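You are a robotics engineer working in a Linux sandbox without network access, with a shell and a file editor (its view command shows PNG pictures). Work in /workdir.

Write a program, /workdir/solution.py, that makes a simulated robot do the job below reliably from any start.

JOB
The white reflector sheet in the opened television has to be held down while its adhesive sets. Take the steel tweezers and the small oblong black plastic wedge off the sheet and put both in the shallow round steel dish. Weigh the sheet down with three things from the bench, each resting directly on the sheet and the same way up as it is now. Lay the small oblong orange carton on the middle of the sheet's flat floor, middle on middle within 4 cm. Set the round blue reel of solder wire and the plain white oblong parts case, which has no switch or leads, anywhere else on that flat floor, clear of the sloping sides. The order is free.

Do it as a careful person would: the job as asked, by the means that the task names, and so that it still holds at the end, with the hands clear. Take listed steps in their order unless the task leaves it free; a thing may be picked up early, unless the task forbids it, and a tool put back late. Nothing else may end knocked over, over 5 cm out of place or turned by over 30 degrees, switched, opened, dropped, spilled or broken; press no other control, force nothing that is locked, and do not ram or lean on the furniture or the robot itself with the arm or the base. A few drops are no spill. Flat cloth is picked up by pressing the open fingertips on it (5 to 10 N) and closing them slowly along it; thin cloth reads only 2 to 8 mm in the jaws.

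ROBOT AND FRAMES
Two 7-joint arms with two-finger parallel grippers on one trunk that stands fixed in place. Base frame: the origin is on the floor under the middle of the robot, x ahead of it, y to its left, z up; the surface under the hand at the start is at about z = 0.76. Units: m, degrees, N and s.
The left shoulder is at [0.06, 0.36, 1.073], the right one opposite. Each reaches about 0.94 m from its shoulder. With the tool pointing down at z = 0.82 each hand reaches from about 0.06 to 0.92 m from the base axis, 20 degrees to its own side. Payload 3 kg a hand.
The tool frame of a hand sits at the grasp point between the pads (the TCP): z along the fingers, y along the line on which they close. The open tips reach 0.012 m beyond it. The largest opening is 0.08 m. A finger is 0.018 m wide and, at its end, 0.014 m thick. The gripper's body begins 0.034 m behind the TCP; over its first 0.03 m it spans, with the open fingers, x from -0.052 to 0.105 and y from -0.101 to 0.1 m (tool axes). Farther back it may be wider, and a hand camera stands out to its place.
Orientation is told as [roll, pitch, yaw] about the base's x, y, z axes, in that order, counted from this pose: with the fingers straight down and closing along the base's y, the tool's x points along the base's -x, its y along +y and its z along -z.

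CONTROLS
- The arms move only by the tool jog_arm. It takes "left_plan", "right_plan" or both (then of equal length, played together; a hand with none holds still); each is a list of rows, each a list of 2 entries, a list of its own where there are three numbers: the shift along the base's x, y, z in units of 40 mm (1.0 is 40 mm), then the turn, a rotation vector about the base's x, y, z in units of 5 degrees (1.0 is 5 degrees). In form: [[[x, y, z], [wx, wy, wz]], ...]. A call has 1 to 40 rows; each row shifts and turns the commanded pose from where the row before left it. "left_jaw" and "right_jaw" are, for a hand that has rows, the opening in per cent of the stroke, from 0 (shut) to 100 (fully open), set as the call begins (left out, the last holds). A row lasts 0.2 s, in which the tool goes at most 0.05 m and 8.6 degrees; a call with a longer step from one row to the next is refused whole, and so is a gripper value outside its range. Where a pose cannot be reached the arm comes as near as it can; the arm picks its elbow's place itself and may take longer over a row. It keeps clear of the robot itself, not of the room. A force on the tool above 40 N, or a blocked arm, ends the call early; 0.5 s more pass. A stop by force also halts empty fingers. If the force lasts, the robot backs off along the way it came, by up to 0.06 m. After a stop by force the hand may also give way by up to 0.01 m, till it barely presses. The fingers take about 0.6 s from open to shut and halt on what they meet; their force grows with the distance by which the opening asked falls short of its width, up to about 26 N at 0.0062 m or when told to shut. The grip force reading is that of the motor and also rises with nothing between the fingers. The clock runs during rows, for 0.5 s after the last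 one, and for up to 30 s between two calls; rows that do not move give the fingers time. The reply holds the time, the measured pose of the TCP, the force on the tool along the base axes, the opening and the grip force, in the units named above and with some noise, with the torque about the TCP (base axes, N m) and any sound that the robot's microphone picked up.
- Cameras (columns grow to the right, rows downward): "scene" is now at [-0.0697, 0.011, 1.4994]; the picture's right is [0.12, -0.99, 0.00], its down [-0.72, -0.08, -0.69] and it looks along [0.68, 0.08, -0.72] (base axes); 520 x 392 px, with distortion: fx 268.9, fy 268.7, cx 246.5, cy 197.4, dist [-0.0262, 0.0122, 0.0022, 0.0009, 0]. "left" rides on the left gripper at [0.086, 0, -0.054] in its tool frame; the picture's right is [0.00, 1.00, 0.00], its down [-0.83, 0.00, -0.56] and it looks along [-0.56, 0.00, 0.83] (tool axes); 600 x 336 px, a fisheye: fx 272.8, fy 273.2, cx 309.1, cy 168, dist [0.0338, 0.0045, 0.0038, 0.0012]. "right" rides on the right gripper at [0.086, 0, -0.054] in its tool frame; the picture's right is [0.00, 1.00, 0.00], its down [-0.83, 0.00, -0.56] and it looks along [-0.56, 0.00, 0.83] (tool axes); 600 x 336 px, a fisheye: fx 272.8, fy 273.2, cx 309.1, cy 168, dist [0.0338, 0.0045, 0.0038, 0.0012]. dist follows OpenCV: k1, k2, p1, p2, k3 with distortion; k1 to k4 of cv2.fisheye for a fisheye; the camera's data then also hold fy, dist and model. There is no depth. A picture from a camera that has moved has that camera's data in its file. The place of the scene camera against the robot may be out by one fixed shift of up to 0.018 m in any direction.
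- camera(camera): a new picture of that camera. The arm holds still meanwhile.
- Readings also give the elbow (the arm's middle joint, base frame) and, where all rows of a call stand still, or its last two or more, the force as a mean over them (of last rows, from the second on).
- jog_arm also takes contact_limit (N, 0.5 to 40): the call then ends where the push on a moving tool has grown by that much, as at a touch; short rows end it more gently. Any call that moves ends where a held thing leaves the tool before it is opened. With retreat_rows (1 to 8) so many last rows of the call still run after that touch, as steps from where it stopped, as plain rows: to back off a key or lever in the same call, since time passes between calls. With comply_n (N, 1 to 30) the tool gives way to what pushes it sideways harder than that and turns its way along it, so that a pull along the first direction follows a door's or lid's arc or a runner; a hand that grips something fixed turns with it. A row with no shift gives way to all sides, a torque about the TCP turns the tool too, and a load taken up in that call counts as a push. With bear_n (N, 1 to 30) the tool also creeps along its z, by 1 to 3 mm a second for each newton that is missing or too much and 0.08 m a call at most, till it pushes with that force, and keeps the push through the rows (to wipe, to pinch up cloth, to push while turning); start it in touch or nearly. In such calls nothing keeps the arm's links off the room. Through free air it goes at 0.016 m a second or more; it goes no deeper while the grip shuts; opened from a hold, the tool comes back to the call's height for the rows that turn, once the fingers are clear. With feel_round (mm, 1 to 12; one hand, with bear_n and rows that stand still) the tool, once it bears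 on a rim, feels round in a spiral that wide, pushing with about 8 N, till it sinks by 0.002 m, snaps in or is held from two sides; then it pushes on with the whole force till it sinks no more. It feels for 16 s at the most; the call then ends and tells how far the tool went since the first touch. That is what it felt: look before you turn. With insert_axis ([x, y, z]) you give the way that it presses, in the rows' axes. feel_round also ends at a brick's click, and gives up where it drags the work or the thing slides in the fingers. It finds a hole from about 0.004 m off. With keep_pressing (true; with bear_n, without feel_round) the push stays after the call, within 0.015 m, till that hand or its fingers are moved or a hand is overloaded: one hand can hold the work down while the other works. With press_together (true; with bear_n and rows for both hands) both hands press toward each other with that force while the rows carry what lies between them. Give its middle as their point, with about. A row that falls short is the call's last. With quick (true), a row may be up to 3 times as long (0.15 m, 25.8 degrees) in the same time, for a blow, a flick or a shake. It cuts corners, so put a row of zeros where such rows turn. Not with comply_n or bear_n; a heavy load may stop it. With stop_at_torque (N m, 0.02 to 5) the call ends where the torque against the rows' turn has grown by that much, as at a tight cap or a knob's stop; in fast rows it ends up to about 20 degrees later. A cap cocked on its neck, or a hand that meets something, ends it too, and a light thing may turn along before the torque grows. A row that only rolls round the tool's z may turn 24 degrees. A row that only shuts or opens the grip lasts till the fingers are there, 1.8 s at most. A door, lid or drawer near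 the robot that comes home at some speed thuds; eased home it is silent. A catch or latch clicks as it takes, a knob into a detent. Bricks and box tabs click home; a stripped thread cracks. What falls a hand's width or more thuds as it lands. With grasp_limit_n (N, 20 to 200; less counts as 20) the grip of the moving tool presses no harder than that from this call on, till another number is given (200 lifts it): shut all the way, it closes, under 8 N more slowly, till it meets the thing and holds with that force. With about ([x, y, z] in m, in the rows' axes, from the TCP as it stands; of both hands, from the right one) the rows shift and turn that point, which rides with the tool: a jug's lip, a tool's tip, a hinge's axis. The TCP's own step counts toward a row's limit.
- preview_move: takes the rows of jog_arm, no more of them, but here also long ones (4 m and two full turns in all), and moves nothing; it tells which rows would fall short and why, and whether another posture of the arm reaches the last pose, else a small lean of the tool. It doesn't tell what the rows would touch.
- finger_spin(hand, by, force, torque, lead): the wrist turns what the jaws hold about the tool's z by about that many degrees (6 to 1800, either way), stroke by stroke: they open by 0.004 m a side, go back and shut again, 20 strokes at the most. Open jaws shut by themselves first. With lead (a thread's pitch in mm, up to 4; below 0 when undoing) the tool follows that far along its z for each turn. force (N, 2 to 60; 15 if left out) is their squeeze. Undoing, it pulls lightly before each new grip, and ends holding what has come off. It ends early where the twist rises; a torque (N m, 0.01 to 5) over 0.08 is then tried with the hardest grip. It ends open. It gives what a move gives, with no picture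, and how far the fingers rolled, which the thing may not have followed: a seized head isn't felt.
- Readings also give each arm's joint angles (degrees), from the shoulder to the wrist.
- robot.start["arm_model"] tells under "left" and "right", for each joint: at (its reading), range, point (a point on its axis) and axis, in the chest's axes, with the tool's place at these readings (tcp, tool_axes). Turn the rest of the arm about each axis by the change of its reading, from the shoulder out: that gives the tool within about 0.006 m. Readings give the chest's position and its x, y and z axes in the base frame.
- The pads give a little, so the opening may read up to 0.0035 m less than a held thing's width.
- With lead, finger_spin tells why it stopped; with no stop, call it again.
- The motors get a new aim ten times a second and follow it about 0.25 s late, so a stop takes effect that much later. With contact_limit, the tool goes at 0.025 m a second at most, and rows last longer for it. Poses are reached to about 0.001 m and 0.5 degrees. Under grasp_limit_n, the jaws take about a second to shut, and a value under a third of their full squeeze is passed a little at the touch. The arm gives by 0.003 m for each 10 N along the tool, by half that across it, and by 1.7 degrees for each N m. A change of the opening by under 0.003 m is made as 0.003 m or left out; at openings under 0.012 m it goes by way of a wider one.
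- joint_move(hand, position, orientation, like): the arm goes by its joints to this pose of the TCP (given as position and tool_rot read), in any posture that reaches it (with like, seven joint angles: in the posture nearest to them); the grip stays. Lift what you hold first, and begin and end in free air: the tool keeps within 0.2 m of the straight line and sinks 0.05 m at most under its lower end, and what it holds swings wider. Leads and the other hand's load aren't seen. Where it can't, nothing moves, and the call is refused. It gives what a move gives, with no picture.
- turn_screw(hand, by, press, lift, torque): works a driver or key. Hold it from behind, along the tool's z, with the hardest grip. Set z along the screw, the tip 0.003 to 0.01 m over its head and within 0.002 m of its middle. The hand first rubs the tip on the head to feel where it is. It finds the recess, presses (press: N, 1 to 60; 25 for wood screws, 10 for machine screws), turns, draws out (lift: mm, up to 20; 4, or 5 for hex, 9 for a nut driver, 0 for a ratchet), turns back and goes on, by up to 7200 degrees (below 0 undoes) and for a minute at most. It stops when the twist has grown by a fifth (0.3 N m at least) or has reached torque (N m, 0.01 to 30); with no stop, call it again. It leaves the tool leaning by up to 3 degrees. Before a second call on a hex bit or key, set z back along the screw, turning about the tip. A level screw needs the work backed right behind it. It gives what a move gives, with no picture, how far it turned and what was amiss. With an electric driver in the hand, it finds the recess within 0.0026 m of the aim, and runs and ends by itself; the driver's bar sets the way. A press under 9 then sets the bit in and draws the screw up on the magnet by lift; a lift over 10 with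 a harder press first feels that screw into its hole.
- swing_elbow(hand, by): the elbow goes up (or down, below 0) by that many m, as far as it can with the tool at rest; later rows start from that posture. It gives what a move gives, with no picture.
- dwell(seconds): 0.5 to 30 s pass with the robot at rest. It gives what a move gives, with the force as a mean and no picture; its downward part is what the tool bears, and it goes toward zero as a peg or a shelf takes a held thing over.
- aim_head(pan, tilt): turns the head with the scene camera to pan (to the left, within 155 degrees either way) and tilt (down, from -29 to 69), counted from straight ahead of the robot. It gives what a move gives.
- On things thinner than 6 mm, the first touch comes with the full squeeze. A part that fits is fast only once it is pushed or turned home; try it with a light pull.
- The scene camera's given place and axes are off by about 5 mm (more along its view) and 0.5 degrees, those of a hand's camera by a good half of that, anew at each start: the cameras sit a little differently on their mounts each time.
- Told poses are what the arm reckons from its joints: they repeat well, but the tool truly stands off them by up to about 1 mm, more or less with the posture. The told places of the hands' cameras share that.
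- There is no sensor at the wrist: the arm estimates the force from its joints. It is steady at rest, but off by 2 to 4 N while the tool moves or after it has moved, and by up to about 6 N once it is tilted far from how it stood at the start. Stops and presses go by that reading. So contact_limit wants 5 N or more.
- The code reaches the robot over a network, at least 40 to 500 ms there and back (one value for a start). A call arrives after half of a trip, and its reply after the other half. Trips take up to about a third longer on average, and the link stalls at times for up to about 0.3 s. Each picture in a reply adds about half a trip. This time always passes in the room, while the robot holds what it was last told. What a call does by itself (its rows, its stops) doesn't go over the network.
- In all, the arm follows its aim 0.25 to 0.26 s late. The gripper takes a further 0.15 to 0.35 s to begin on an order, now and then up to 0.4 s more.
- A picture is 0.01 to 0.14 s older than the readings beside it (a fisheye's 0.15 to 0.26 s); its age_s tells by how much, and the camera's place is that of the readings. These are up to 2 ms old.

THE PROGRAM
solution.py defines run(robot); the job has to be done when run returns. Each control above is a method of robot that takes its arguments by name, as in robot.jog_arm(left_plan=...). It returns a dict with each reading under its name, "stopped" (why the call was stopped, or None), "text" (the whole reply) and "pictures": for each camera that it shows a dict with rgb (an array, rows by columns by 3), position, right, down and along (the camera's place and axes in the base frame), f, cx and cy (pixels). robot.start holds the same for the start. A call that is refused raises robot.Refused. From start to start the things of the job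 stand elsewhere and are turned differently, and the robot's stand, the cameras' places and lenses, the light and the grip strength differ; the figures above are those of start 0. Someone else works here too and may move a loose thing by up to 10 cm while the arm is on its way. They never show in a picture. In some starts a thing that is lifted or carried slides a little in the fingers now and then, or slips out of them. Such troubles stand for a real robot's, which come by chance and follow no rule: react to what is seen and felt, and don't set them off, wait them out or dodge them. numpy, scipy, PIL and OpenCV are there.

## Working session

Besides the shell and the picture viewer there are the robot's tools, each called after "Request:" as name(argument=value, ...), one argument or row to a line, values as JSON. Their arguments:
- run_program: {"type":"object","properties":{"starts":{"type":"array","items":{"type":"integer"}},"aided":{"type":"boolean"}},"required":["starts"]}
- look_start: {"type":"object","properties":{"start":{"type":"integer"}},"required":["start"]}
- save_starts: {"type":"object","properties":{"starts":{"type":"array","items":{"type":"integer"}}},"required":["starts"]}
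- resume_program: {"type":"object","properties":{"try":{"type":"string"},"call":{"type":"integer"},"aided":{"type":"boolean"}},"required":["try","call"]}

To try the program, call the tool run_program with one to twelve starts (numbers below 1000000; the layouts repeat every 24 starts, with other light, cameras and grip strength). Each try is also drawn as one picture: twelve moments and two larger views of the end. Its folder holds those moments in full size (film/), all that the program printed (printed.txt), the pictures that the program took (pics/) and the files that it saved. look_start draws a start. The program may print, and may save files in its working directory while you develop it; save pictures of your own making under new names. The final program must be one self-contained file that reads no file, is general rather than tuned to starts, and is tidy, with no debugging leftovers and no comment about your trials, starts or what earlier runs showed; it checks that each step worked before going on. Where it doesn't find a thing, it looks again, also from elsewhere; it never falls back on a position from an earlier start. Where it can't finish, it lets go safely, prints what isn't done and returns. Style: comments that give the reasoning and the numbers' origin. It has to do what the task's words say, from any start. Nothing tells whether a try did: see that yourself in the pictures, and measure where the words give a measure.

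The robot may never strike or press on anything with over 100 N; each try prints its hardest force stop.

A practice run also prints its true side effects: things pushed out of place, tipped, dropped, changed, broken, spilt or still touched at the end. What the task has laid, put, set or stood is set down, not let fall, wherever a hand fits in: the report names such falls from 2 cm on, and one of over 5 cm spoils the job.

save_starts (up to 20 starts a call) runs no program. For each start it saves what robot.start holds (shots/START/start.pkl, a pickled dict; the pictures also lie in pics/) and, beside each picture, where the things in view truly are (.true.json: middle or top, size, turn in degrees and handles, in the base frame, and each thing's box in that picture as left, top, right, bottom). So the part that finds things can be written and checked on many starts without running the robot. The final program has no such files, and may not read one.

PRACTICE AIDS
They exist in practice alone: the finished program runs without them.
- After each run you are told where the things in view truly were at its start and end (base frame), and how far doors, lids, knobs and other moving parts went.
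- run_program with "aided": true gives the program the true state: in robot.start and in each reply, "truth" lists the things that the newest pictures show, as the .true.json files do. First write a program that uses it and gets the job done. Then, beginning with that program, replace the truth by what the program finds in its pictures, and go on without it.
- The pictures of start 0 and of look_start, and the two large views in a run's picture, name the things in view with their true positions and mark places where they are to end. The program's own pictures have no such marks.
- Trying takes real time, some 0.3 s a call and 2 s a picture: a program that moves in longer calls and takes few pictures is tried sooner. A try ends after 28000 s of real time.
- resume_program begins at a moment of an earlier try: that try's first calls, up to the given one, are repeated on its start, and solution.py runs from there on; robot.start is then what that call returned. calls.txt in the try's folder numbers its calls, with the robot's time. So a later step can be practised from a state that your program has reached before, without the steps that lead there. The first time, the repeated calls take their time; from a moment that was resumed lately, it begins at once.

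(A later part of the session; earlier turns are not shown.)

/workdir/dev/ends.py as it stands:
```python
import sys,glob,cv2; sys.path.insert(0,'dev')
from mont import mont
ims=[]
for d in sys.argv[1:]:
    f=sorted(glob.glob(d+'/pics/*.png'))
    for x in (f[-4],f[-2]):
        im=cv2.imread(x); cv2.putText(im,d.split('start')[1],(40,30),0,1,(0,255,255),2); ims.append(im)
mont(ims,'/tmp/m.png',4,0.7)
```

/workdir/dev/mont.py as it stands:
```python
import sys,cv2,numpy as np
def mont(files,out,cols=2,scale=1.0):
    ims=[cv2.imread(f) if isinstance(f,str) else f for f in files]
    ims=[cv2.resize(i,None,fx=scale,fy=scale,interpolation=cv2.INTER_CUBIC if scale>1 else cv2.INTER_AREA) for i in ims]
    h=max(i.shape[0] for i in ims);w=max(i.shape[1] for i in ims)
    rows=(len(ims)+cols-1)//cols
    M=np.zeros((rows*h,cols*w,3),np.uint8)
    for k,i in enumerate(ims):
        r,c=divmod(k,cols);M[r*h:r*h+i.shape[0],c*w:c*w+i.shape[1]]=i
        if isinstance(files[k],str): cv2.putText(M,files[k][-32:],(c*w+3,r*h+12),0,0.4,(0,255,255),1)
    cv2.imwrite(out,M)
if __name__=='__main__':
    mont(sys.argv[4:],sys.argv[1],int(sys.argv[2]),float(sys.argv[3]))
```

```bash
cd /workdir && python3 dev/ends.py runs/024_start7[89] runs/024_start8[0-3] && cp /tmp/m.png /tmp/m1.png && python3 dev/ends.py runs/024_start8[4-9] && cp /tmp/m.png /tmp/m2.png
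```

```text
(no output)
```

View /tmp/m1.png

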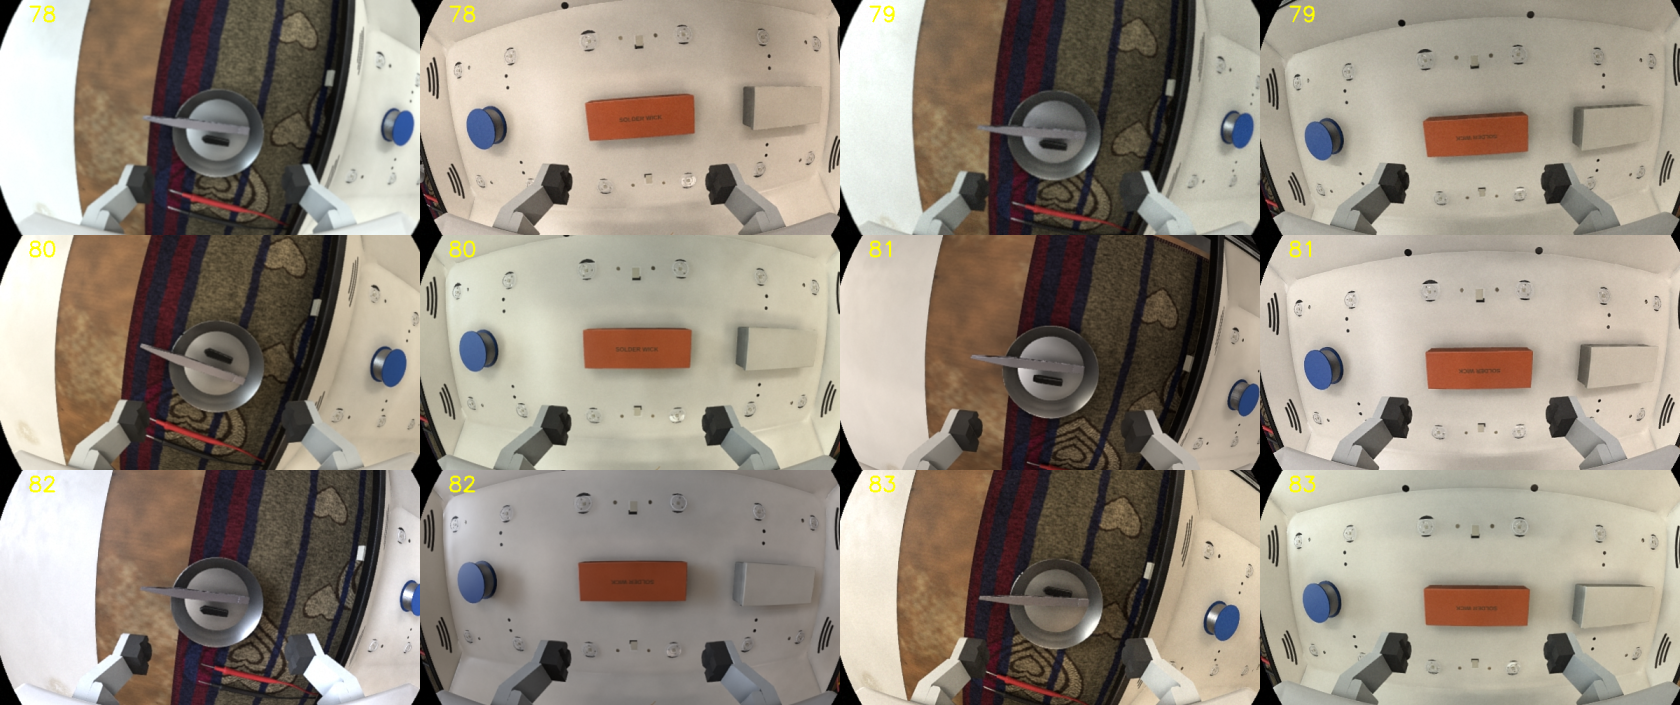

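View /tmp/m2.png

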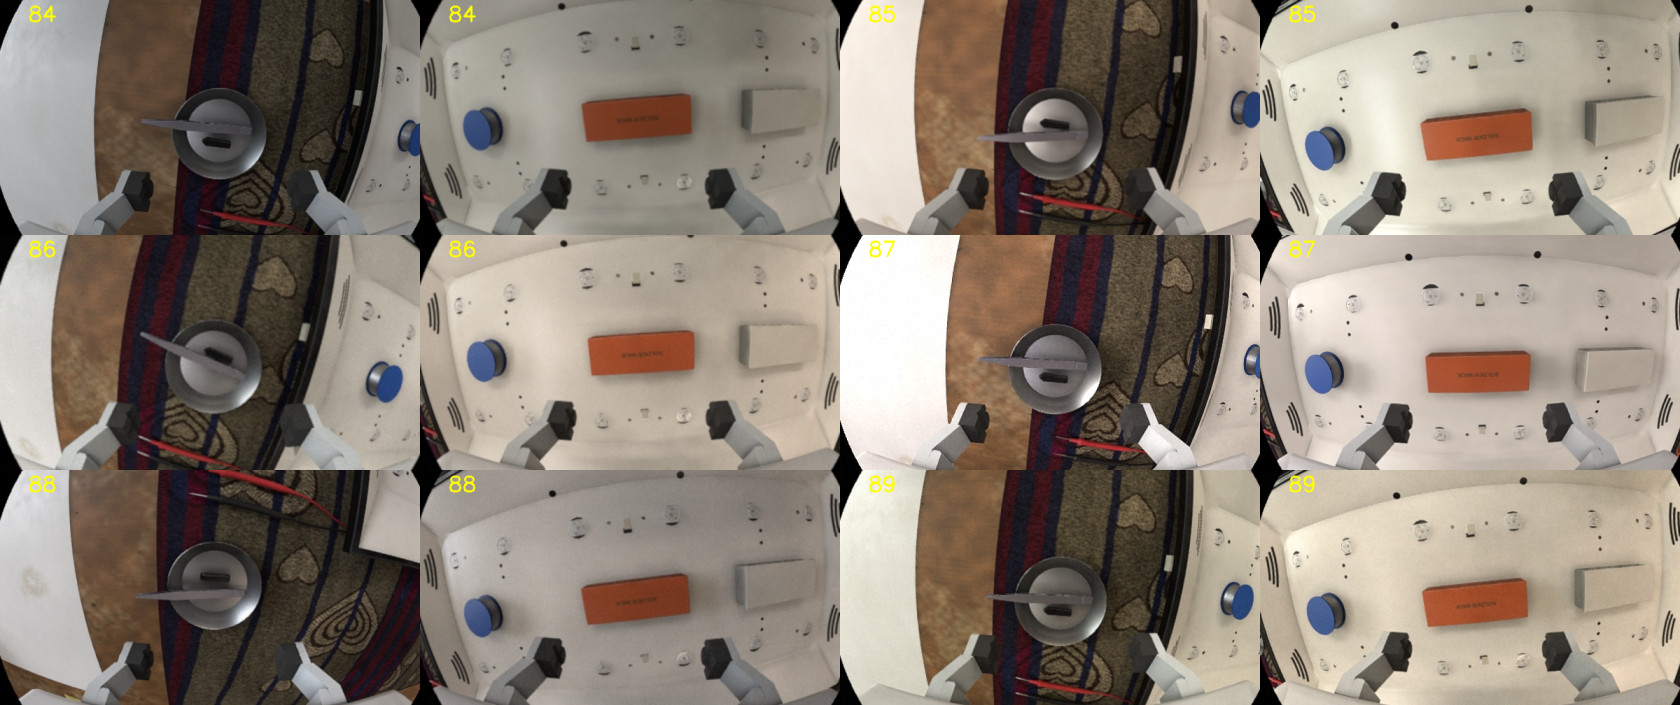

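Request:
run_program(
  starts=[90,91,92,93,94,95],
)

```text
start 90: the program ran to its end; ended at 309 s after 176 calls; force stops 0; side effects: none; picture: runs/025_start90/film.png
truly, at the start (base frame, m): steel tweezers middle [0.389, 0.142, 0.773], turned -4.0 degrees; steel screw dish middle [0.442, -0.205, 0.774], turned 114.0 degrees; black plastic wedge middle [0.398, 0.03, 0.777], turned -90.0 degrees; orange carton middle [0.701, -0.044, 0.775], turned -98.0 degrees; backlight pan of the television top [0.395, 0.25, 0.773], turned -90.0 degrees; white parts case middle [0.27, -0.212, 0.777], turned -54.0 degrees; reel of solder wire middle [0.486, -0.355, 0.773], turned 14.0 degrees; heart pattern blanket middle [0.585, 0.143, 0.761], its own corners [[0.21, 0.633, 0.761], [0.21, -0.315, 0.761], [0.96, -0.315, 0.761], [0.96, 0.482, 0.761]], 100% lying open; black lead of the LED tester middle [0.591, 0.229, 0.764]; red lead of the LED tester middle [0.581, 0.244, 0.764]; red probe of the LED tester middle [0.55, -0.222, 0.766], turned -98.0 degrees; black probe of the LED tester middle [0.58, -0.222, 0.766], turned -98.0 degrees; sprung leg of the steel tweezers middle [0.388, 0.142, 0.776], turned to 3.4 degrees (shut 0.0, open 4.0); white reflector sheet middle [0.401, 0.249, 0.782], its own corners [[0.201, 0.598, 0.809], [0.201, -0.098, 0.809], [0.602, -0.098, 0.808], [0.602, 0.598, 0.808]], 100% lying open; opened television middle [0.4, 0.249, 0.788], turned -90.0 degrees; black stand foot of the television middle [0.664, 0.379, 0.768], turned -164.0 degrees
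truly, at the end (base frame, m): steel tweezers middle [0.454, -0.23, 0.782], turned -80.0 degrees; steel screw dish middle [0.442, -0.205, 0.774], turned 114.0 degrees; black plastic wedge middle [0.43, -0.207, 0.77], turned -89.0 degrees; orange carton middle [0.392, 0.246, 0.785], turned -90.0 degrees; backlight pan of the television top [0.395, 0.25, 0.773], turned -90.0 degrees; white parts case middle [0.392, 0.428, 0.786], turned -90.0 degrees; reel of solder wire middle [0.391, 0.039, 0.785], turned 58.0 degrees; red lead of the multimeter middle [0.389, 0.639, 0.758]; black lead of the multimeter middle [0.349, 0.638, 0.746]; white diffuser plate middle [0.585, -0.645, 0.761], turned 0.0 degrees; LED strip tester middle [0.682, 0.583, 0.78], turned -92.0 degrees; range dial of the multimeter middle [0.691, 0.78, 0.809], turned to -0.0 degrees (shut -180.0, open 180.0)
truly, parts that move: sprung leg of the steel tweezers turns from 0 (shut) to 4 (open) degrees: 3.4 at the start, 2.8 to 3.6 on the way, 3.4 at the end; range dial of the multimeter turns from -180 (shut) to 180 (open) degrees: -0 at the start, -0 to -0 on the way, -0 at the end; red rocker switch of the LED tester turns from -12 (shut) to 12 (open) degrees: -12 at the start, -12 to -12 on the way, -12 at the end; top drawer of the chest slides from 0 (shut) to 380 (open) mm: 0 at the start, 0 to 0 on the way, 0 at the end
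Done: tweezers and wedge are in the dish; carton, reel and case rest on the sheet.

start 91: the program ran to its end; ended at 667 s after 438 calls; force stops 0; side effects: solder reel tipped; picture: runs/025_start91/film.png
truly, at the start (base frame, m): steel tweezers middle [0.389, 0.192, 0.773], turned -4.0 degrees; steel screw dish middle [0.446, -0.209, 0.774], turned -69.0 degrees; black plastic wedge middle [0.398, 0.08, 0.777], turned -87.0 degrees; orange carton middle [0.779, 0.0, 0.775], turned 102.0 degrees; backlight pan of the television top [0.395, 0.3, 0.773], turned -90.0 degrees; white parts case middle [0.259, -0.144, 0.777], turned 143.0 degrees; reel of solder wire middle [0.434, -0.346, 0.773], turned 99.0 degrees; red probe of the LED tester middle [0.55, -0.173, 0.766], turned -98.0 degrees; black probe of the LED tester middle [0.58, -0.173, 0.766], turned -98.0 degrees; red lead of the LED tester middle [0.581, 0.294, 0.764]; black lead of the LED tester middle [0.591, 0.279, 0.764]; heart pattern blanket middle [0.585, 0.193, 0.761], its own corners [[0.21, 0.683, 0.761], [0.21, -0.265, 0.761], [0.96, -0.265, 0.761], [0.96, 0.532, 0.761]], 100% lying open; white reflector sheet middle [0.402, 0.299, 0.782], its own corners [[0.202, 0.648, 0.808], [0.201, -0.048, 0.808], [0.602, -0.048, 0.809], [0.603, 0.647, 0.809]], 100% lying open; opened television middle [0.4, 0.298, 0.788], turned -90.0 degrees; black stand foot of the television middle [0.664, 0.429, 0.768], turned -164.0 degrees; sprung leg of the steel tweezers middle [0.389, 0.192, 0.776], turned to 3.4 degrees (shut 0.0, open 4.0)
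truly, at the end (base frame, m): steel tweezers middle [0.44, -0.227, 0.781], turned -94.0 degrees; steel screw dish middle [0.447, -0.204, 0.774], turned -71.0 degrees; black plastic wedge middle [0.458, -0.206, 0.771], turned -92.0 degrees; orange carton middle [0.393, 0.299, 0.785], turned 90.0 degrees; backlight pan of the television top [0.395, 0.3, 0.773], turned -90.0 degrees; white parts case middle [0.393, 0.481, 0.786], turned 90.0 degrees; reel of solder wire middle [0.39, -0.264, 0.787], turned -135.0 degrees; red lead of the multimeter middle [0.389, 0.689, 0.758]; black lead of the multimeter middle [0.349, 0.688, 0.746]; white diffuser plate middle [0.585, -0.595, 0.761], turned 0.0 degrees; LED strip tester middle [0.682, 0.633, 0.78], turned -92.0 degrees; black stand foot of the television middle [0.664, 0.429, 0.768], turned -164.0 degrees; range dial of the multimeter middle [0.691, 0.83, 0.809], turned to -0.0 degrees (shut -180.0, open 180.0); white reflector sheet middle [0.402, 0.299, 0.782], its own corners [[0.202, 0.648, 0.808], [0.201, -0.048, 0.808], [0.602, -0.048, 0.809], [0.603, 0.648, 0.809]], 100% lying open; opened television middle [0.4, 0.298, 0.788], turned -90.0 degrees
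truly, parts that move: sprung leg of the steel tweezers turns from 0 (shut) to 4 (open) degrees: 3.4 at the start, 3.4 to 3.4 on the way, 3.4 at the end; red rocker switch of the LED tester turns from -12 (shut) to 12 (open) degrees: -12 at the start, -12 to -12 on the way, -12 at the end; range dial of the multimeter turns from -180 (shut) to 180 (open) degrees: -0 at the start, -0 to -0 on the way, -0 at the end; top drawer of the chest slides from 0 (shut) to 380 (open) mm: 0 at the start, 0 to 0 on the way, 0 at the end
Note: the reel of solder wire slipped out of the fingers.
Note: the fingers did not shut on the reel of solder wire.
Note: the fingers did not shut on the reel of solder wire.
Note: the fingers did not shut on the reel of solder wire.
Note: the reel of solder wire was not found.
Note: the reel of solder wire was not found.
Not done, or not seen in its place: reel of solder wire.

start 92: the program ran to its end; ended at 368 s after 194 calls; force stops 0; side effects: none; picture: runs/025_start92/film.png
truly, at the start (base frame, m): steel tweezers middle [0.439, 0.192, 0.773], turned -4.0 degrees; steel screw dish middle [0.508, -0.193, 0.774], turned -83.0 degrees; black plastic wedge middle [0.447, 0.08, 0.777], turned -87.0 degrees; orange carton middle [0.91, 0.252, 0.775], turned 99.0 degrees; backlight pan of the television top [0.445, 0.3, 0.773], turned -90.0 degrees; white parts case middle [0.369, -0.179, 0.777], turned 58.0 degrees; reel of solder wire middle [0.497, -0.299, 0.773], turned 87.0 degrees; red probe of the LED tester middle [0.6, -0.173, 0.766], turned -98.0 degrees; black probe of the LED tester middle [0.63, -0.173, 0.766], turned -98.0 degrees; red lead of the LED tester middle [0.631, 0.294, 0.764]; black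 lead of the LED tester middle [0.641, 0.279, 0.764]; white reflector sheet middle [0.451, 0.299, 0.782], its own corners [[0.251, 0.648, 0.808], [0.251, -0.048, 0.809], [0.652, -0.048, 0.808], [0.652, 0.648, 0.809]], 100% lying open; opened television middle [0.45, 0.298, 0.788], turned -90.0 degrees; black stand foot of the television middle [0.714, 0.429, 0.768], turned -164.0 degrees; heart pattern blanket middle [0.635, 0.193, 0.761], its own corners [[0.26, 0.683, 0.761], [0.26, -0.265, 0.761], [1.01, -0.265, 0.761], [1.01, 0.532, 0.761]], 100% lying open; sprung leg of the steel tweezers middle [0.438, 0.192, 0.776], turned to 3.4 degrees (shut 0.0, open 4.0)
truly, at the end (base frame, m): steel tweezers middle [0.512, -0.216, 0.781], turned -96.0 degrees; steel screw dish middle [0.509, -0.193, 0.774], turned -85.0 degrees; black plastic wedge middle [0.524, -0.195, 0.771], turned -94.0 degrees; orange carton middle [0.444, 0.299, 0.785], turned 90.0 degrees; backlight pan of the television top [0.445, 0.3, 0.773], turned -90.0 degrees; white parts case middle [0.445, 0.479, 0.786], turned 90.0 degrees; reel of solder wire middle [0.443, 0.086, 0.785], turned 117.0 degrees; red lead of the multimeter middle [0.439, 0.689, 0.758]; black lead of the multimeter middle [0.399, 0.688, 0.746]; white diffuser plate middle [0.635, -0.595, 0.761], turned 0.0 degrees; LED strip tester middle [0.732, 0.633, 0.78], turned -92.0 degrees; white reflector sheet middle [0.452, 0.299, 0.782], its own corners [[0.252, 0.648, 0.808], [0.251, -0.048, 0.808], [0.652, -0.048, 0.809], [0.653, 0.647, 0.81]], 100% lying open; opened television middle [0.45, 0.298, 0.788], turned -90.0 degrees
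truly, parts that move: sprung leg of the steel tweezers turns from 0 (shut) to 4 (open) degrees: 3.4 at the start, 3.3 to 3.6 on the way, 3.4 at the end; red rocker switch of the LED tester turns from -12 (shut) to 12 (open) degrees: -12 at the start, -12 to -12 on the way, -12 at the end; top drawer of the chest slides from 0 (shut) to 380 (open) mm: 0 at the start, 0 to 0 on the way, 0 at the end; second drawer of the chest slides from 0 (shut) to 380 (open) mm: 0 at the start, 0 to 0 on the way, 0 at the end
Note: the orange carton slipped out of the fingers.
Done: tweezers and wedge are in the dish; carton, reel and case rest on the sheet.

start 93: the program ran to its end; ended at 334 s after 178 calls; force stops 0; side effects: none; picture: runs/025_start93/film.png
truly, at the start (base frame, m): steel tweezers middle [0.439, 0.192, 0.773], turned -4.0 degrees; steel screw dish middle [0.422, -0.199, 0.774], turned -100.0 degrees; black plastic wedge middle [0.448, 0.08, 0.777], turned -86.0 degrees; orange carton middle [0.89, 0.307, 0.775], turned 66.0 degrees; backlight pan of the television top [0.445, 0.3, 0.773], turned -90.0 degrees; white parts case middle [0.315, -0.174, 0.777], turned -92.0 degrees; reel of solder wire middle [0.532, -0.307, 0.773], turned 13.0 degrees; black probe of the LED tester middle [0.63, -0.173, 0.766], turned -98.0 degrees; red probe of the LED tester middle [0.6, -0.173, 0.766], turned -98.0 degrees; white reflector sheet middle [0.451, 0.299, 0.782], its own corners [[0.251, 0.648, 0.809], [0.251, -0.048, 0.809], [0.652, -0.048, 0.808], [0.652, 0.648, 0.808]], 100% lying open; sprung leg of the steel tweezers middle [0.438, 0.192, 0.776], turned to 3.4 degrees (shut 0.0, open 4.0); opened television middle [0.45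, 0.298, 0.788], turned -90.0 degrees; heart pattern blanket middle [0.635, 0.193, 0.761], its own corners [[0.26, 0.683, 0.761], [0.261, -0.265, 0.761], [1.01, -0.265, 0.761], [1.01, 0.532, 0.761]], 100% lying open; red lead of the LED tester middle [0.631, 0.294, 0.764]; black lead of the LED tester middle [0.641, 0.279, 0.764]; black stand foot of the television middle [0.714, 0.429, 0.768], turned -164.0 degrees
truly, at the end (base frame, m): steel tweezers middle [0.415, -0.219, 0.781], turned -90.0 degrees; steel screw dish middle [0.421, -0.197, 0.774], turned -101.0 degrees; black plastic wedge middle [0.433, -0.199, 0.77], turned -90.0 degrees; orange carton middle [0.439, 0.3, 0.785], turned 90.0 degrees; backlight pan of the television top [0.445, 0.3, 0.773], turned -90.0 degrees; white parts case middle [0.44, 0.482, 0.786], turned -90.0 degrees; reel of solder wire middle [0.443, 0.09, 0.785], turned 59.0 degrees; red lead of the multimeter middle [0.439, 0.689, 0.758]; black lead of the multimeter middle [0.399, 0.688, 0.746]; white diffuser plate middle [0.635, -0.595, 0.761], turned 0.0 degrees; LED strip tester middle [0.732, 0.633, 0.78], turned -92.0 degrees; white reflector sheet middle [0.45, 0.299, 0.782], its own corners [[0.251, 0.648, 0.809], [0.25, -0.047, 0.81], [0.65, -0.048, 0.808], [0.651, 0.647, 0.808]], 100% lying open; opened television middle [0.45, 0.298, 0.788], turned -90.0 degrees
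truly, parts that move: sprung leg of the steel tweezers turns from 0 (shut) to 4 (open) degrees: 3.4 at the start, 3.4 to 3.6 on the way, 3.4 at the end; red rocker switch of the LED tester turns from -12 (shut) to 12 (open) degrees: -12 at the start, -12 to -12 on the way, -12 at the end; top drawer of the chest slides from 0 (shut) to 380 (open) mm: 0 at the start, 0 to 0 on the way, 0 at the end; second drawer of the chest slides from 0 (shut) to 380 (open) mm: 0 at the start, 0 to 0 on the way, 0 at the end
Done: tweezers and wedge are in the dish; carton, reel and case rest on the sheet.

start 94: the program ran to its end; ended at 276 s after 178 calls; force stops 0; side effects: none; picture: runs/025_start94/film.png
truly, at the start (base frame, m): steel tweezers middle [0.389, 0.192, 0.773], turned -4.0 degrees; steel screw dish middle [0.398, -0.183, 0.774], turned -11.0 degrees; black plastic wedge middle [0.398, 0.08, 0.777], turned -91.0 degrees; orange carton middle [0.787, 0.036, 0.775], turned 74.0 degrees; backlight pan of the television top [0.395, 0.3, 0.773], turned -90.0 degrees; white parts case middle [0.253, -0.191, 0.777], turned -120.0 degrees; reel of solder wire middle [0.381, -0.336, 0.773], turned 51.0 degrees; black probe of the LED tester middle [0.58, -0.173, 0.766], turned -98.0 degrees; red probe of the LED tester middle [0.55, -0.173, 0.766], turned -98.0 degrees; white reflector sheet middle [0.401, 0.299, 0.782], its own corners [[0.201, 0.648, 0.809], [0.201, -0.048, 0.809], [0.602, -0.048, 0.808], [0.602, 0.648, 0.808]], 100% lying open; sprung leg of the steel tweezers middle [0.388, 0.192, 0.776], turned to 3.4 degrees (shut 0.0, open 4.0); opened television middle [0.4, 0.298, 0.788], turned -90.0 degrees; heart pattern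 blanket middle [0.585, 0.193, 0.761], its own corners [[0.21, 0.683, 0.761], [0.21, -0.265, 0.761], [0.96, -0.265, 0.761], [0.96, 0.532, 0.761]], 100% lying open; black lead of the LED tester middle [0.591, 0.279, 0.764]; red lead of the LED tester middle [0.581, 0.294, 0.764]; black stand foot of the television middle [0.664, 0.429, 0.768], turned -164.0 degrees
truly, at the end (base frame, m): steel tweezers middle [0.391, -0.207, 0.781], turned -90.0 degrees; steel screw dish middle [0.399, -0.184, 0.774], turned -12.0 degrees; black plastic wedge middle [0.409, -0.185, 0.77], turned -90.0 degrees; orange carton middle [0.394, 0.302, 0.785], turned 90.0 degrees; backlight pan of the television top [0.395, 0.3, 0.773], turned -90.0 degrees; white parts case middle [0.394, 0.483, 0.786], turned -90.0 degrees; reel of solder wire middle [0.392, 0.091, 0.785], turned 81.0 degrees; red lead of the multimeter middle [0.389, 0.689, 0.758]; black lead of the multimeter middle [0.349, 0.688, 0.746]; white diffuser plate middle [0.585, -0.595, 0.761], turned 0.0 degrees; LED strip tester middle [0.682, 0.633, 0.78], turned -92.0 degrees; range dial of the multimeter middle [0.691, 0.83, 0.809], turned to -0.0 degrees (shut -180.0, open 180.0); black stand foot of the television middle [0.664, 0.429, 0.768], turned -164.0 degrees; white reflector sheet middle [0.401, 0.299, 0.782], its own corners [[0.201, 0.648, 0.809], [0.2, -0.048, 0.809], [0.601, -0.048, 0.808], [0.602, 0.647, 0.808]], 100% lying open; opened television middle [0.4, 0.298, 0.788], turned -90.0 degrees
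truly, parts that move: sprung leg of the steel tweezers turns from 0 (shut) to 4 (open) degrees: 3.4 at the start, 3.2 to 3.6 on the way, 3.4 at the end; red rocker switch of the LED tester turns from -12 (shut) to 12 (open) degrees: -12 at the start, -12 to -12 on the way, -12 at the end; range dial of the multimeter turns from -180 (shut) to 180 (open) degrees: -0 at the start, -0 to -0 on the way, -0 at the end; top drawer of the chest slides from 0 (shut) to 380 (open) mm: 0 at the start, 0 to 0 on the way, 0 at the end
Done: tweezers and wedge are in the dish; carton, reel and case rest on the sheet.

start 95: the program ran to its end; ended at 274 s after 178 calls; force stops 0; side effects: none; picture: runs/025_start95/film.png
truly, at the start (base frame, m): steel tweezers middle [0.439, 0.242, 0.773], turned -4.0 degrees; steel screw dish middle [0.509, -0.154, 0.774], turned 79.0 degrees; black plastic wedge middle [0.448, 0.13, 0.777], turned -91.0 degrees; orange carton middle [0.912, 0.395, 0.775], turned 81.0 degrees; backlight pan of the television top [0.445, 0.35, 0.773], turned -90.0 degrees; white parts case middle [0.363, -0.198, 0.777], turned 154.0 degrees; reel of solder wire middle [0.568, -0.284, 0.773], turned -27.0 degrees; white reflector sheet middle [0.451, 0.349, 0.782], its own corners [[0.251, 0.698, 0.809], [0.251, 0.002, 0.809], [0.652, 0.002, 0.808], [0.652, 0.698, 0.808]], 100% lying open; opened television middle [0.45, 0.348, 0.788], turned -90.0 degrees; black probe of the LED tester middle [0.63, -0.123, 0.766], turned -98.0 degrees; red probe of the LED tester middle [0.6, -0.123, 0.766], turned -98.0 degrees; red lead of the LED tester middle [0.631, 0.344, 0.764]; black lead of the LED tester middle [0.641, 0.329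, 0.764]; sprung leg of the steel tweezers middle [0.438, 0.242, 0.776], turned to 3.4 degrees (shut 0.0, open 4.0); heart pattern blanket middle [0.635, 0.243, 0.761], its own corners [[0.26, 0.733, 0.761], [0.26, -0.215, 0.761], [1.01, -0.215, 0.761], [1.01, 0.582, 0.761]], 100% lying open; black stand foot of the television middle [0.714, 0.479, 0.768], turned -164.0 degrees
truly, at the end (base frame, m): steel tweezers middle [0.502, -0.177, 0.781], turned -90.0 degrees; steel screw dish middle [0.509, -0.154, 0.774], turned 79.0 degrees; black plastic wedge middle [0.52, -0.155, 0.77], turned -90.0 degrees; orange carton middle [0.443, 0.351, 0.785], turned 90.0 degrees; backlight pan of the television top [0.445, 0.35, 0.773], turned -90.0 degrees; white parts case middle [0.444, 0.532, 0.786], turned 90.0 degrees; reel of solder wire middle [0.443, 0.139, 0.785], turned 3.0 degrees; red lead of the multimeter middle [0.439, 0.739, 0.758]; black lead of the multimeter middle [0.399, 0.738, 0.746]; white diffuser plate middle [0.635, -0.545, 0.761], turned 0.0 degrees; white reflector sheet middle [0.451, 0.348, 0.782], its own corners [[0.251, 0.697, 0.809], [0.251, 0.001, 0.808], [0.652, 0.002, 0.808], [0.652, 0.697, 0.808]], 100% lying open; opened television middle [0.45, 0.348, 0.788], turned -90.0 degrees; LED strip tester middle [0.732, 0.683, 0.78], turned -92.0 degrees; black stand foot of the television middle [0.714, 0.479, 0.768], turned -164.0 degrees
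truly, parts that move: sprung leg of the steel tweezers turns from 0 (shut) to 4 (open) degrees: 3.4 at the start, 3.3 to 3.6 on the way, 3.4 at the end; red rocker switch of the LED tester turns from -12 (shut) to 12 (open) degrees: -12 at the start, -12 to -12 on the way, -12 at the end; top drawer of the chest slides from 0 (shut) to 380 (open) mm: 0 at the start, 0 to 0 on the way, 0 at the end; second drawer of the chest slides from 0 (shut) to 380 (open) mm: 0 at the start, 0 to 0 on the way, 0 at the end
Done: tweezers and wedge are in the dish; carton, reel and case rest on the sheet.
```

```bash
cd /workdir && cat dev/slips.py | head -40; ls runs/024_start80; for s in 80 85; do echo == $s; grep -n -i -E "left the tool|thud|slip" runs/024_start$s/calls.txt runs/024_start$s/printed.txt | cut -c1-300; done; head -5 runs/024_start80/calls.txt | cut -c1-250
```

```text
import sys,re
for d in sys.argv[1:]:
    L=open(d+'/log.txt').read().split('\n'); th=''
    for i,l in enumerate(L):
        m=re.search(r' PICK \w+ (.*\w)',l)
        if m: th=m[1].replace(' of solder wire','').split()[-1]
        if 'left the tool' in l and not any('DROPPED' in x for x in L[i:i+3]):
            m=re.search(r'jog (\w+) (\d+) (\{.*\}) (\[.*?\]) .* w ([\d.-]+) .*row (\d+)',l); w2=re.search(r' w ([\d.-]+)',L[i+1])
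            if m: print(d[5:],l.split()[0],th,'rows',m[6]+'/'+m[2],m[3],m[4],'w',m[5],'->',w2 and w2[1])
calls.txt
film
film.png
pics
printed.txt
solution.py
== 80
runs/024_start80/printed.txt:1:Note: the reel of solder wire slipped out of the fingers.
runs/024_start80/printed.txt:2:Note: the reel of solder wire slipped out of the fingers.
== 85
runs/024_start85/printed.txt:1:Note: the white parts case slipped out of the fingers.
runs/024_start85/printed.txt:2:Note: the reel of solder wire slipped out of the fingers.
1 2.2 s jog_arm
2 5.9 s jog_arm
3 7.2 s aim_head
4 7.3 s camera
5 10.3 s jog_arm
```

```bash
cd /workdir && wc -l src/*.py && ls runs/025_start91/pics | wc -l && awk '{printf "%s:%s:%s ", $1,$2,$4}' runs/025_start91/calls.txt | cut -c1-6000 | tr ' ' '\n' | sed -n 125,215p | tr '\n' ' '; ls runs/025_start91/pics | grep png | tr '\n' ' '
```

```text
  310 src/a_model.py
  369 src/b_vision.py
  250 src/c_arm.py
   32 src/colours.py
  234 src/d_plan.py
  432 src/e_job.py
 1627 total
220
125:187.1:camera 126:188.4:jog_arm 127:190.1:jog_arm 128:192.2:jog_arm 129:194.4:jog_arm 130:195.8:jog_arm 131:195.9:preview_move 132:200.2:jog_arm 133:201.2:jog_arm 134:203.3:jog_arm 135:206.0:jog_arm 136:207.0:jog_arm 137:208.9:jog_arm 138:210.1:jog_arm 139:211.0:jog_arm 140:212.0:jog_arm 141:212.0:camera 142:213.1:preview_move 143:217.2:jog_arm 144:218.2:jog_arm 145:218.2:camera 146:219.3:jog_arm 147:220.3:jog_arm 148:220.3:camera 149:221.4:jog_arm 150:223.8:jog_arm 151:225.9:jog_arm 152:227.8:jog_arm 153:229.4:jog_arm 154:230.6:jog_arm 155:232.5:jog_arm 156:233.5:jog_arm 157:233.5:camera 158:236.9:jog_arm 159:237.8:jog_arm 160:237.9:camera 161:242.8:jog_arm 162:243.8:jog_arm 163:243.8:camera 164:247.4:jog_arm 165:252.6:jog_arm 166:253.5:jog_arm 167:253.6:camera 168:257.6:jog_arm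 169:258.5:jog_arm 170:258.6:camera 171:261.4:jog_arm 172:262.4:jog_arm 173:262.4:camera 174:266.2:jog_arm 175:268.8:jog_arm 176:269.7:jog_arm 177:269.8:camera 178:272.4:jog_arm 179:273.4:jog_arm 180:273.4:camera 181:276.9:jog_arm 182:277.9:jog_arm 183:277.9:camera 184:279.2:preview_move 185:281.9:jog_arm 186:282.9:jog_arm 187:282.9:camera 188:285.5:jog_arm 189:286.4:jog_arm 190:286.4:camera 191:289.7:jog_arm 192:290.6:jog_arm 193:290.7:camera 194:295.5:jog_arm 195:296.4:jog_arm 196:296.5:camera 197:300.1:jog_arm 198:305.4:jog_arm 199:306.4:jog_arm 200:306.4:camera 201:310.4:jog_arm 202:311.3:jog_arm 203:311.4:camera 204:314.3:jog_arm 205:315.2:jog_arm 206:315.3:camera 207:318.9:jog_arm 208:321.5:jog_arm 209:322.4:jog_arm 210:322.5:camera 211:325.5:jog_arm 212:326.4:jog_arm 213:326.5:camera 214:330.1:jog_arm 215:331.0:jog_arm 000_left.png 000_right.png 000_scene.png 005_scene.png 008_left.png 012_left.png 016_left.png 021_right.png 025_right.png 029_right.png 035_left.png 039_left.png 047_left.png 052_left.png 063_left.png 068_left.png 071_left.png 080_left.png 085_left.png 096_left.png 100_left.png 104_left.png 123_left.png 129_right.png 132_right.png 143_right.png 147_right.png 150_right.png 168_right.png 173_right.png 176_right.png 186_right.png 189_right.png 193_right.png 197_left.png 201_left.png 204_left.png 208_right.png 212_right.png 215_right.png 219_right.png 222_right.png 226_right.png 229_right.png 234_left.png 237_left.png 240_left.png 245_right.png 248_right.png 251_right.png 255_right.png 259_right.png 269_right.png 272_right.png 276_right.png 279_right.png 283_left.png 289_right.png 292_right.png 303_right.png 306_right.png 309_right.png 312_right.png 317_left.png 320_left.png 323_left.png 327_right.png 330_right.png 334_right.png 337_right.png 340_right.png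 343_right.png 347_left.png 351_left.png 354_left.png 359_right.png 362_right.png 373_right.png 376_right.png 379_right.png 382_right.png 387_left.png 390_left.png 393_left.png 398_right.png 401_right.png 404_right.png 408_right.png 411_right.png 414_right.png 418_left.png 421_left.png 424_left.png 430_right.png 434_left.png 437_left.png 440_left.png 443_left.png 447_right.png 451_right.png 454_right.png 457_right.png 460_right.png 463_right.png 467_left.png 470_left.png 474_left.png 478_right.png 482_left.png 485_left.png 
```

View /workdir/runs/025_start91/film.png

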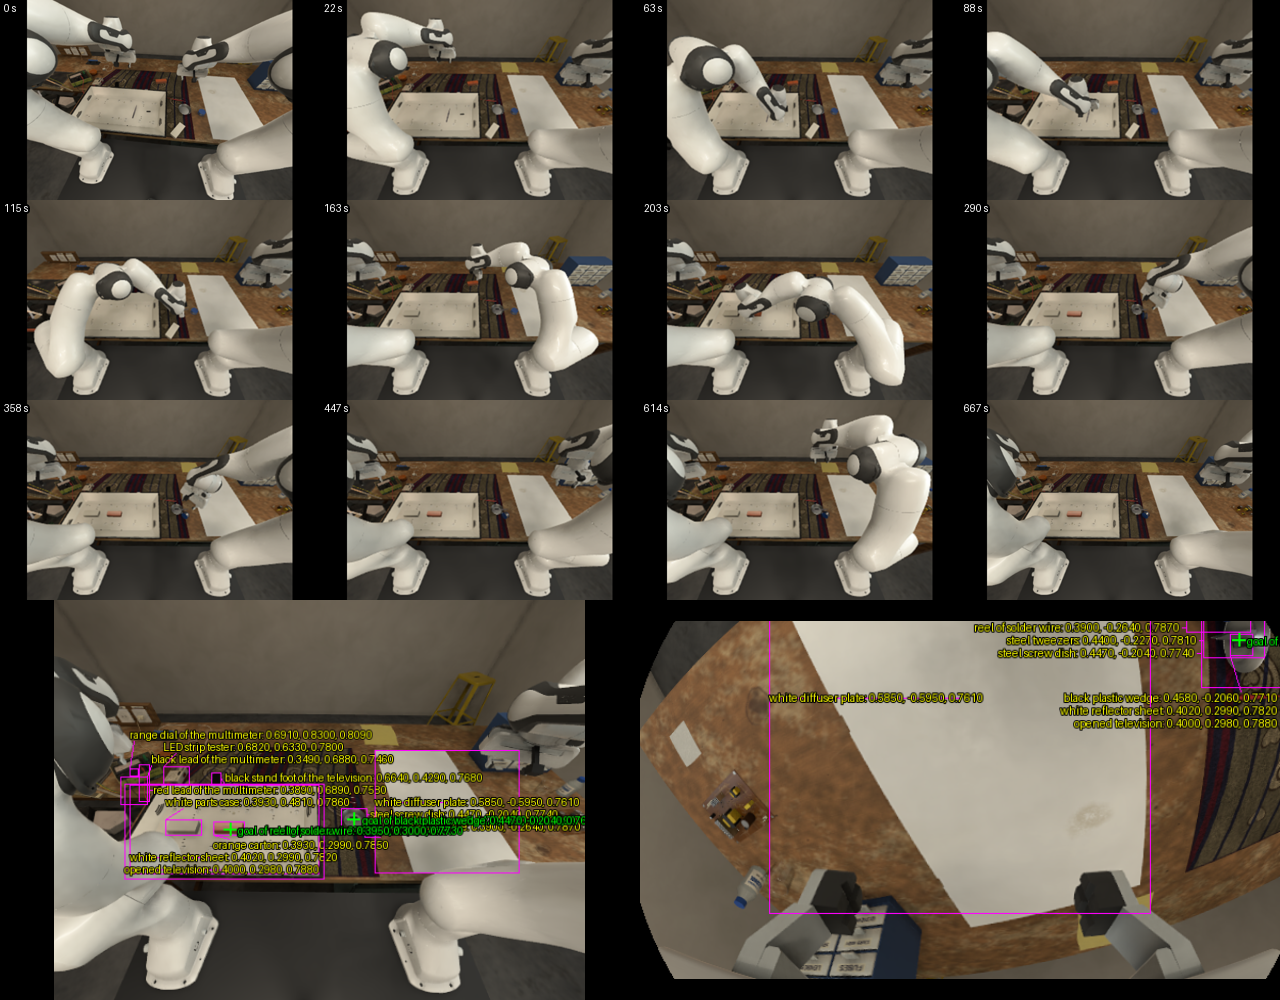

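```bash
cd /workdir && md5sum solution.py && python3 - <<'E'
from PIL import Image, ImageDraw
d='runs/025_start91/pics/'
names=['143_right','147_right','150_right','168_right','173_right','176_right','186_right','189_right','193_right']
M=Image.new('RGB',(1800,1008))
for i,n in enumerate(names):
    im=Image.open(d+n+'.png').convert('RGB'); ImageDraw.Draw(im).text((5,5),n,fill=(255,255,0))
    M.paste(im,((i%3)*600,(i//3)*336))
M.save('/tmp/m.png')
E
```

```text
b6308ef37b934de705e613db8eec273b  solution.py
```

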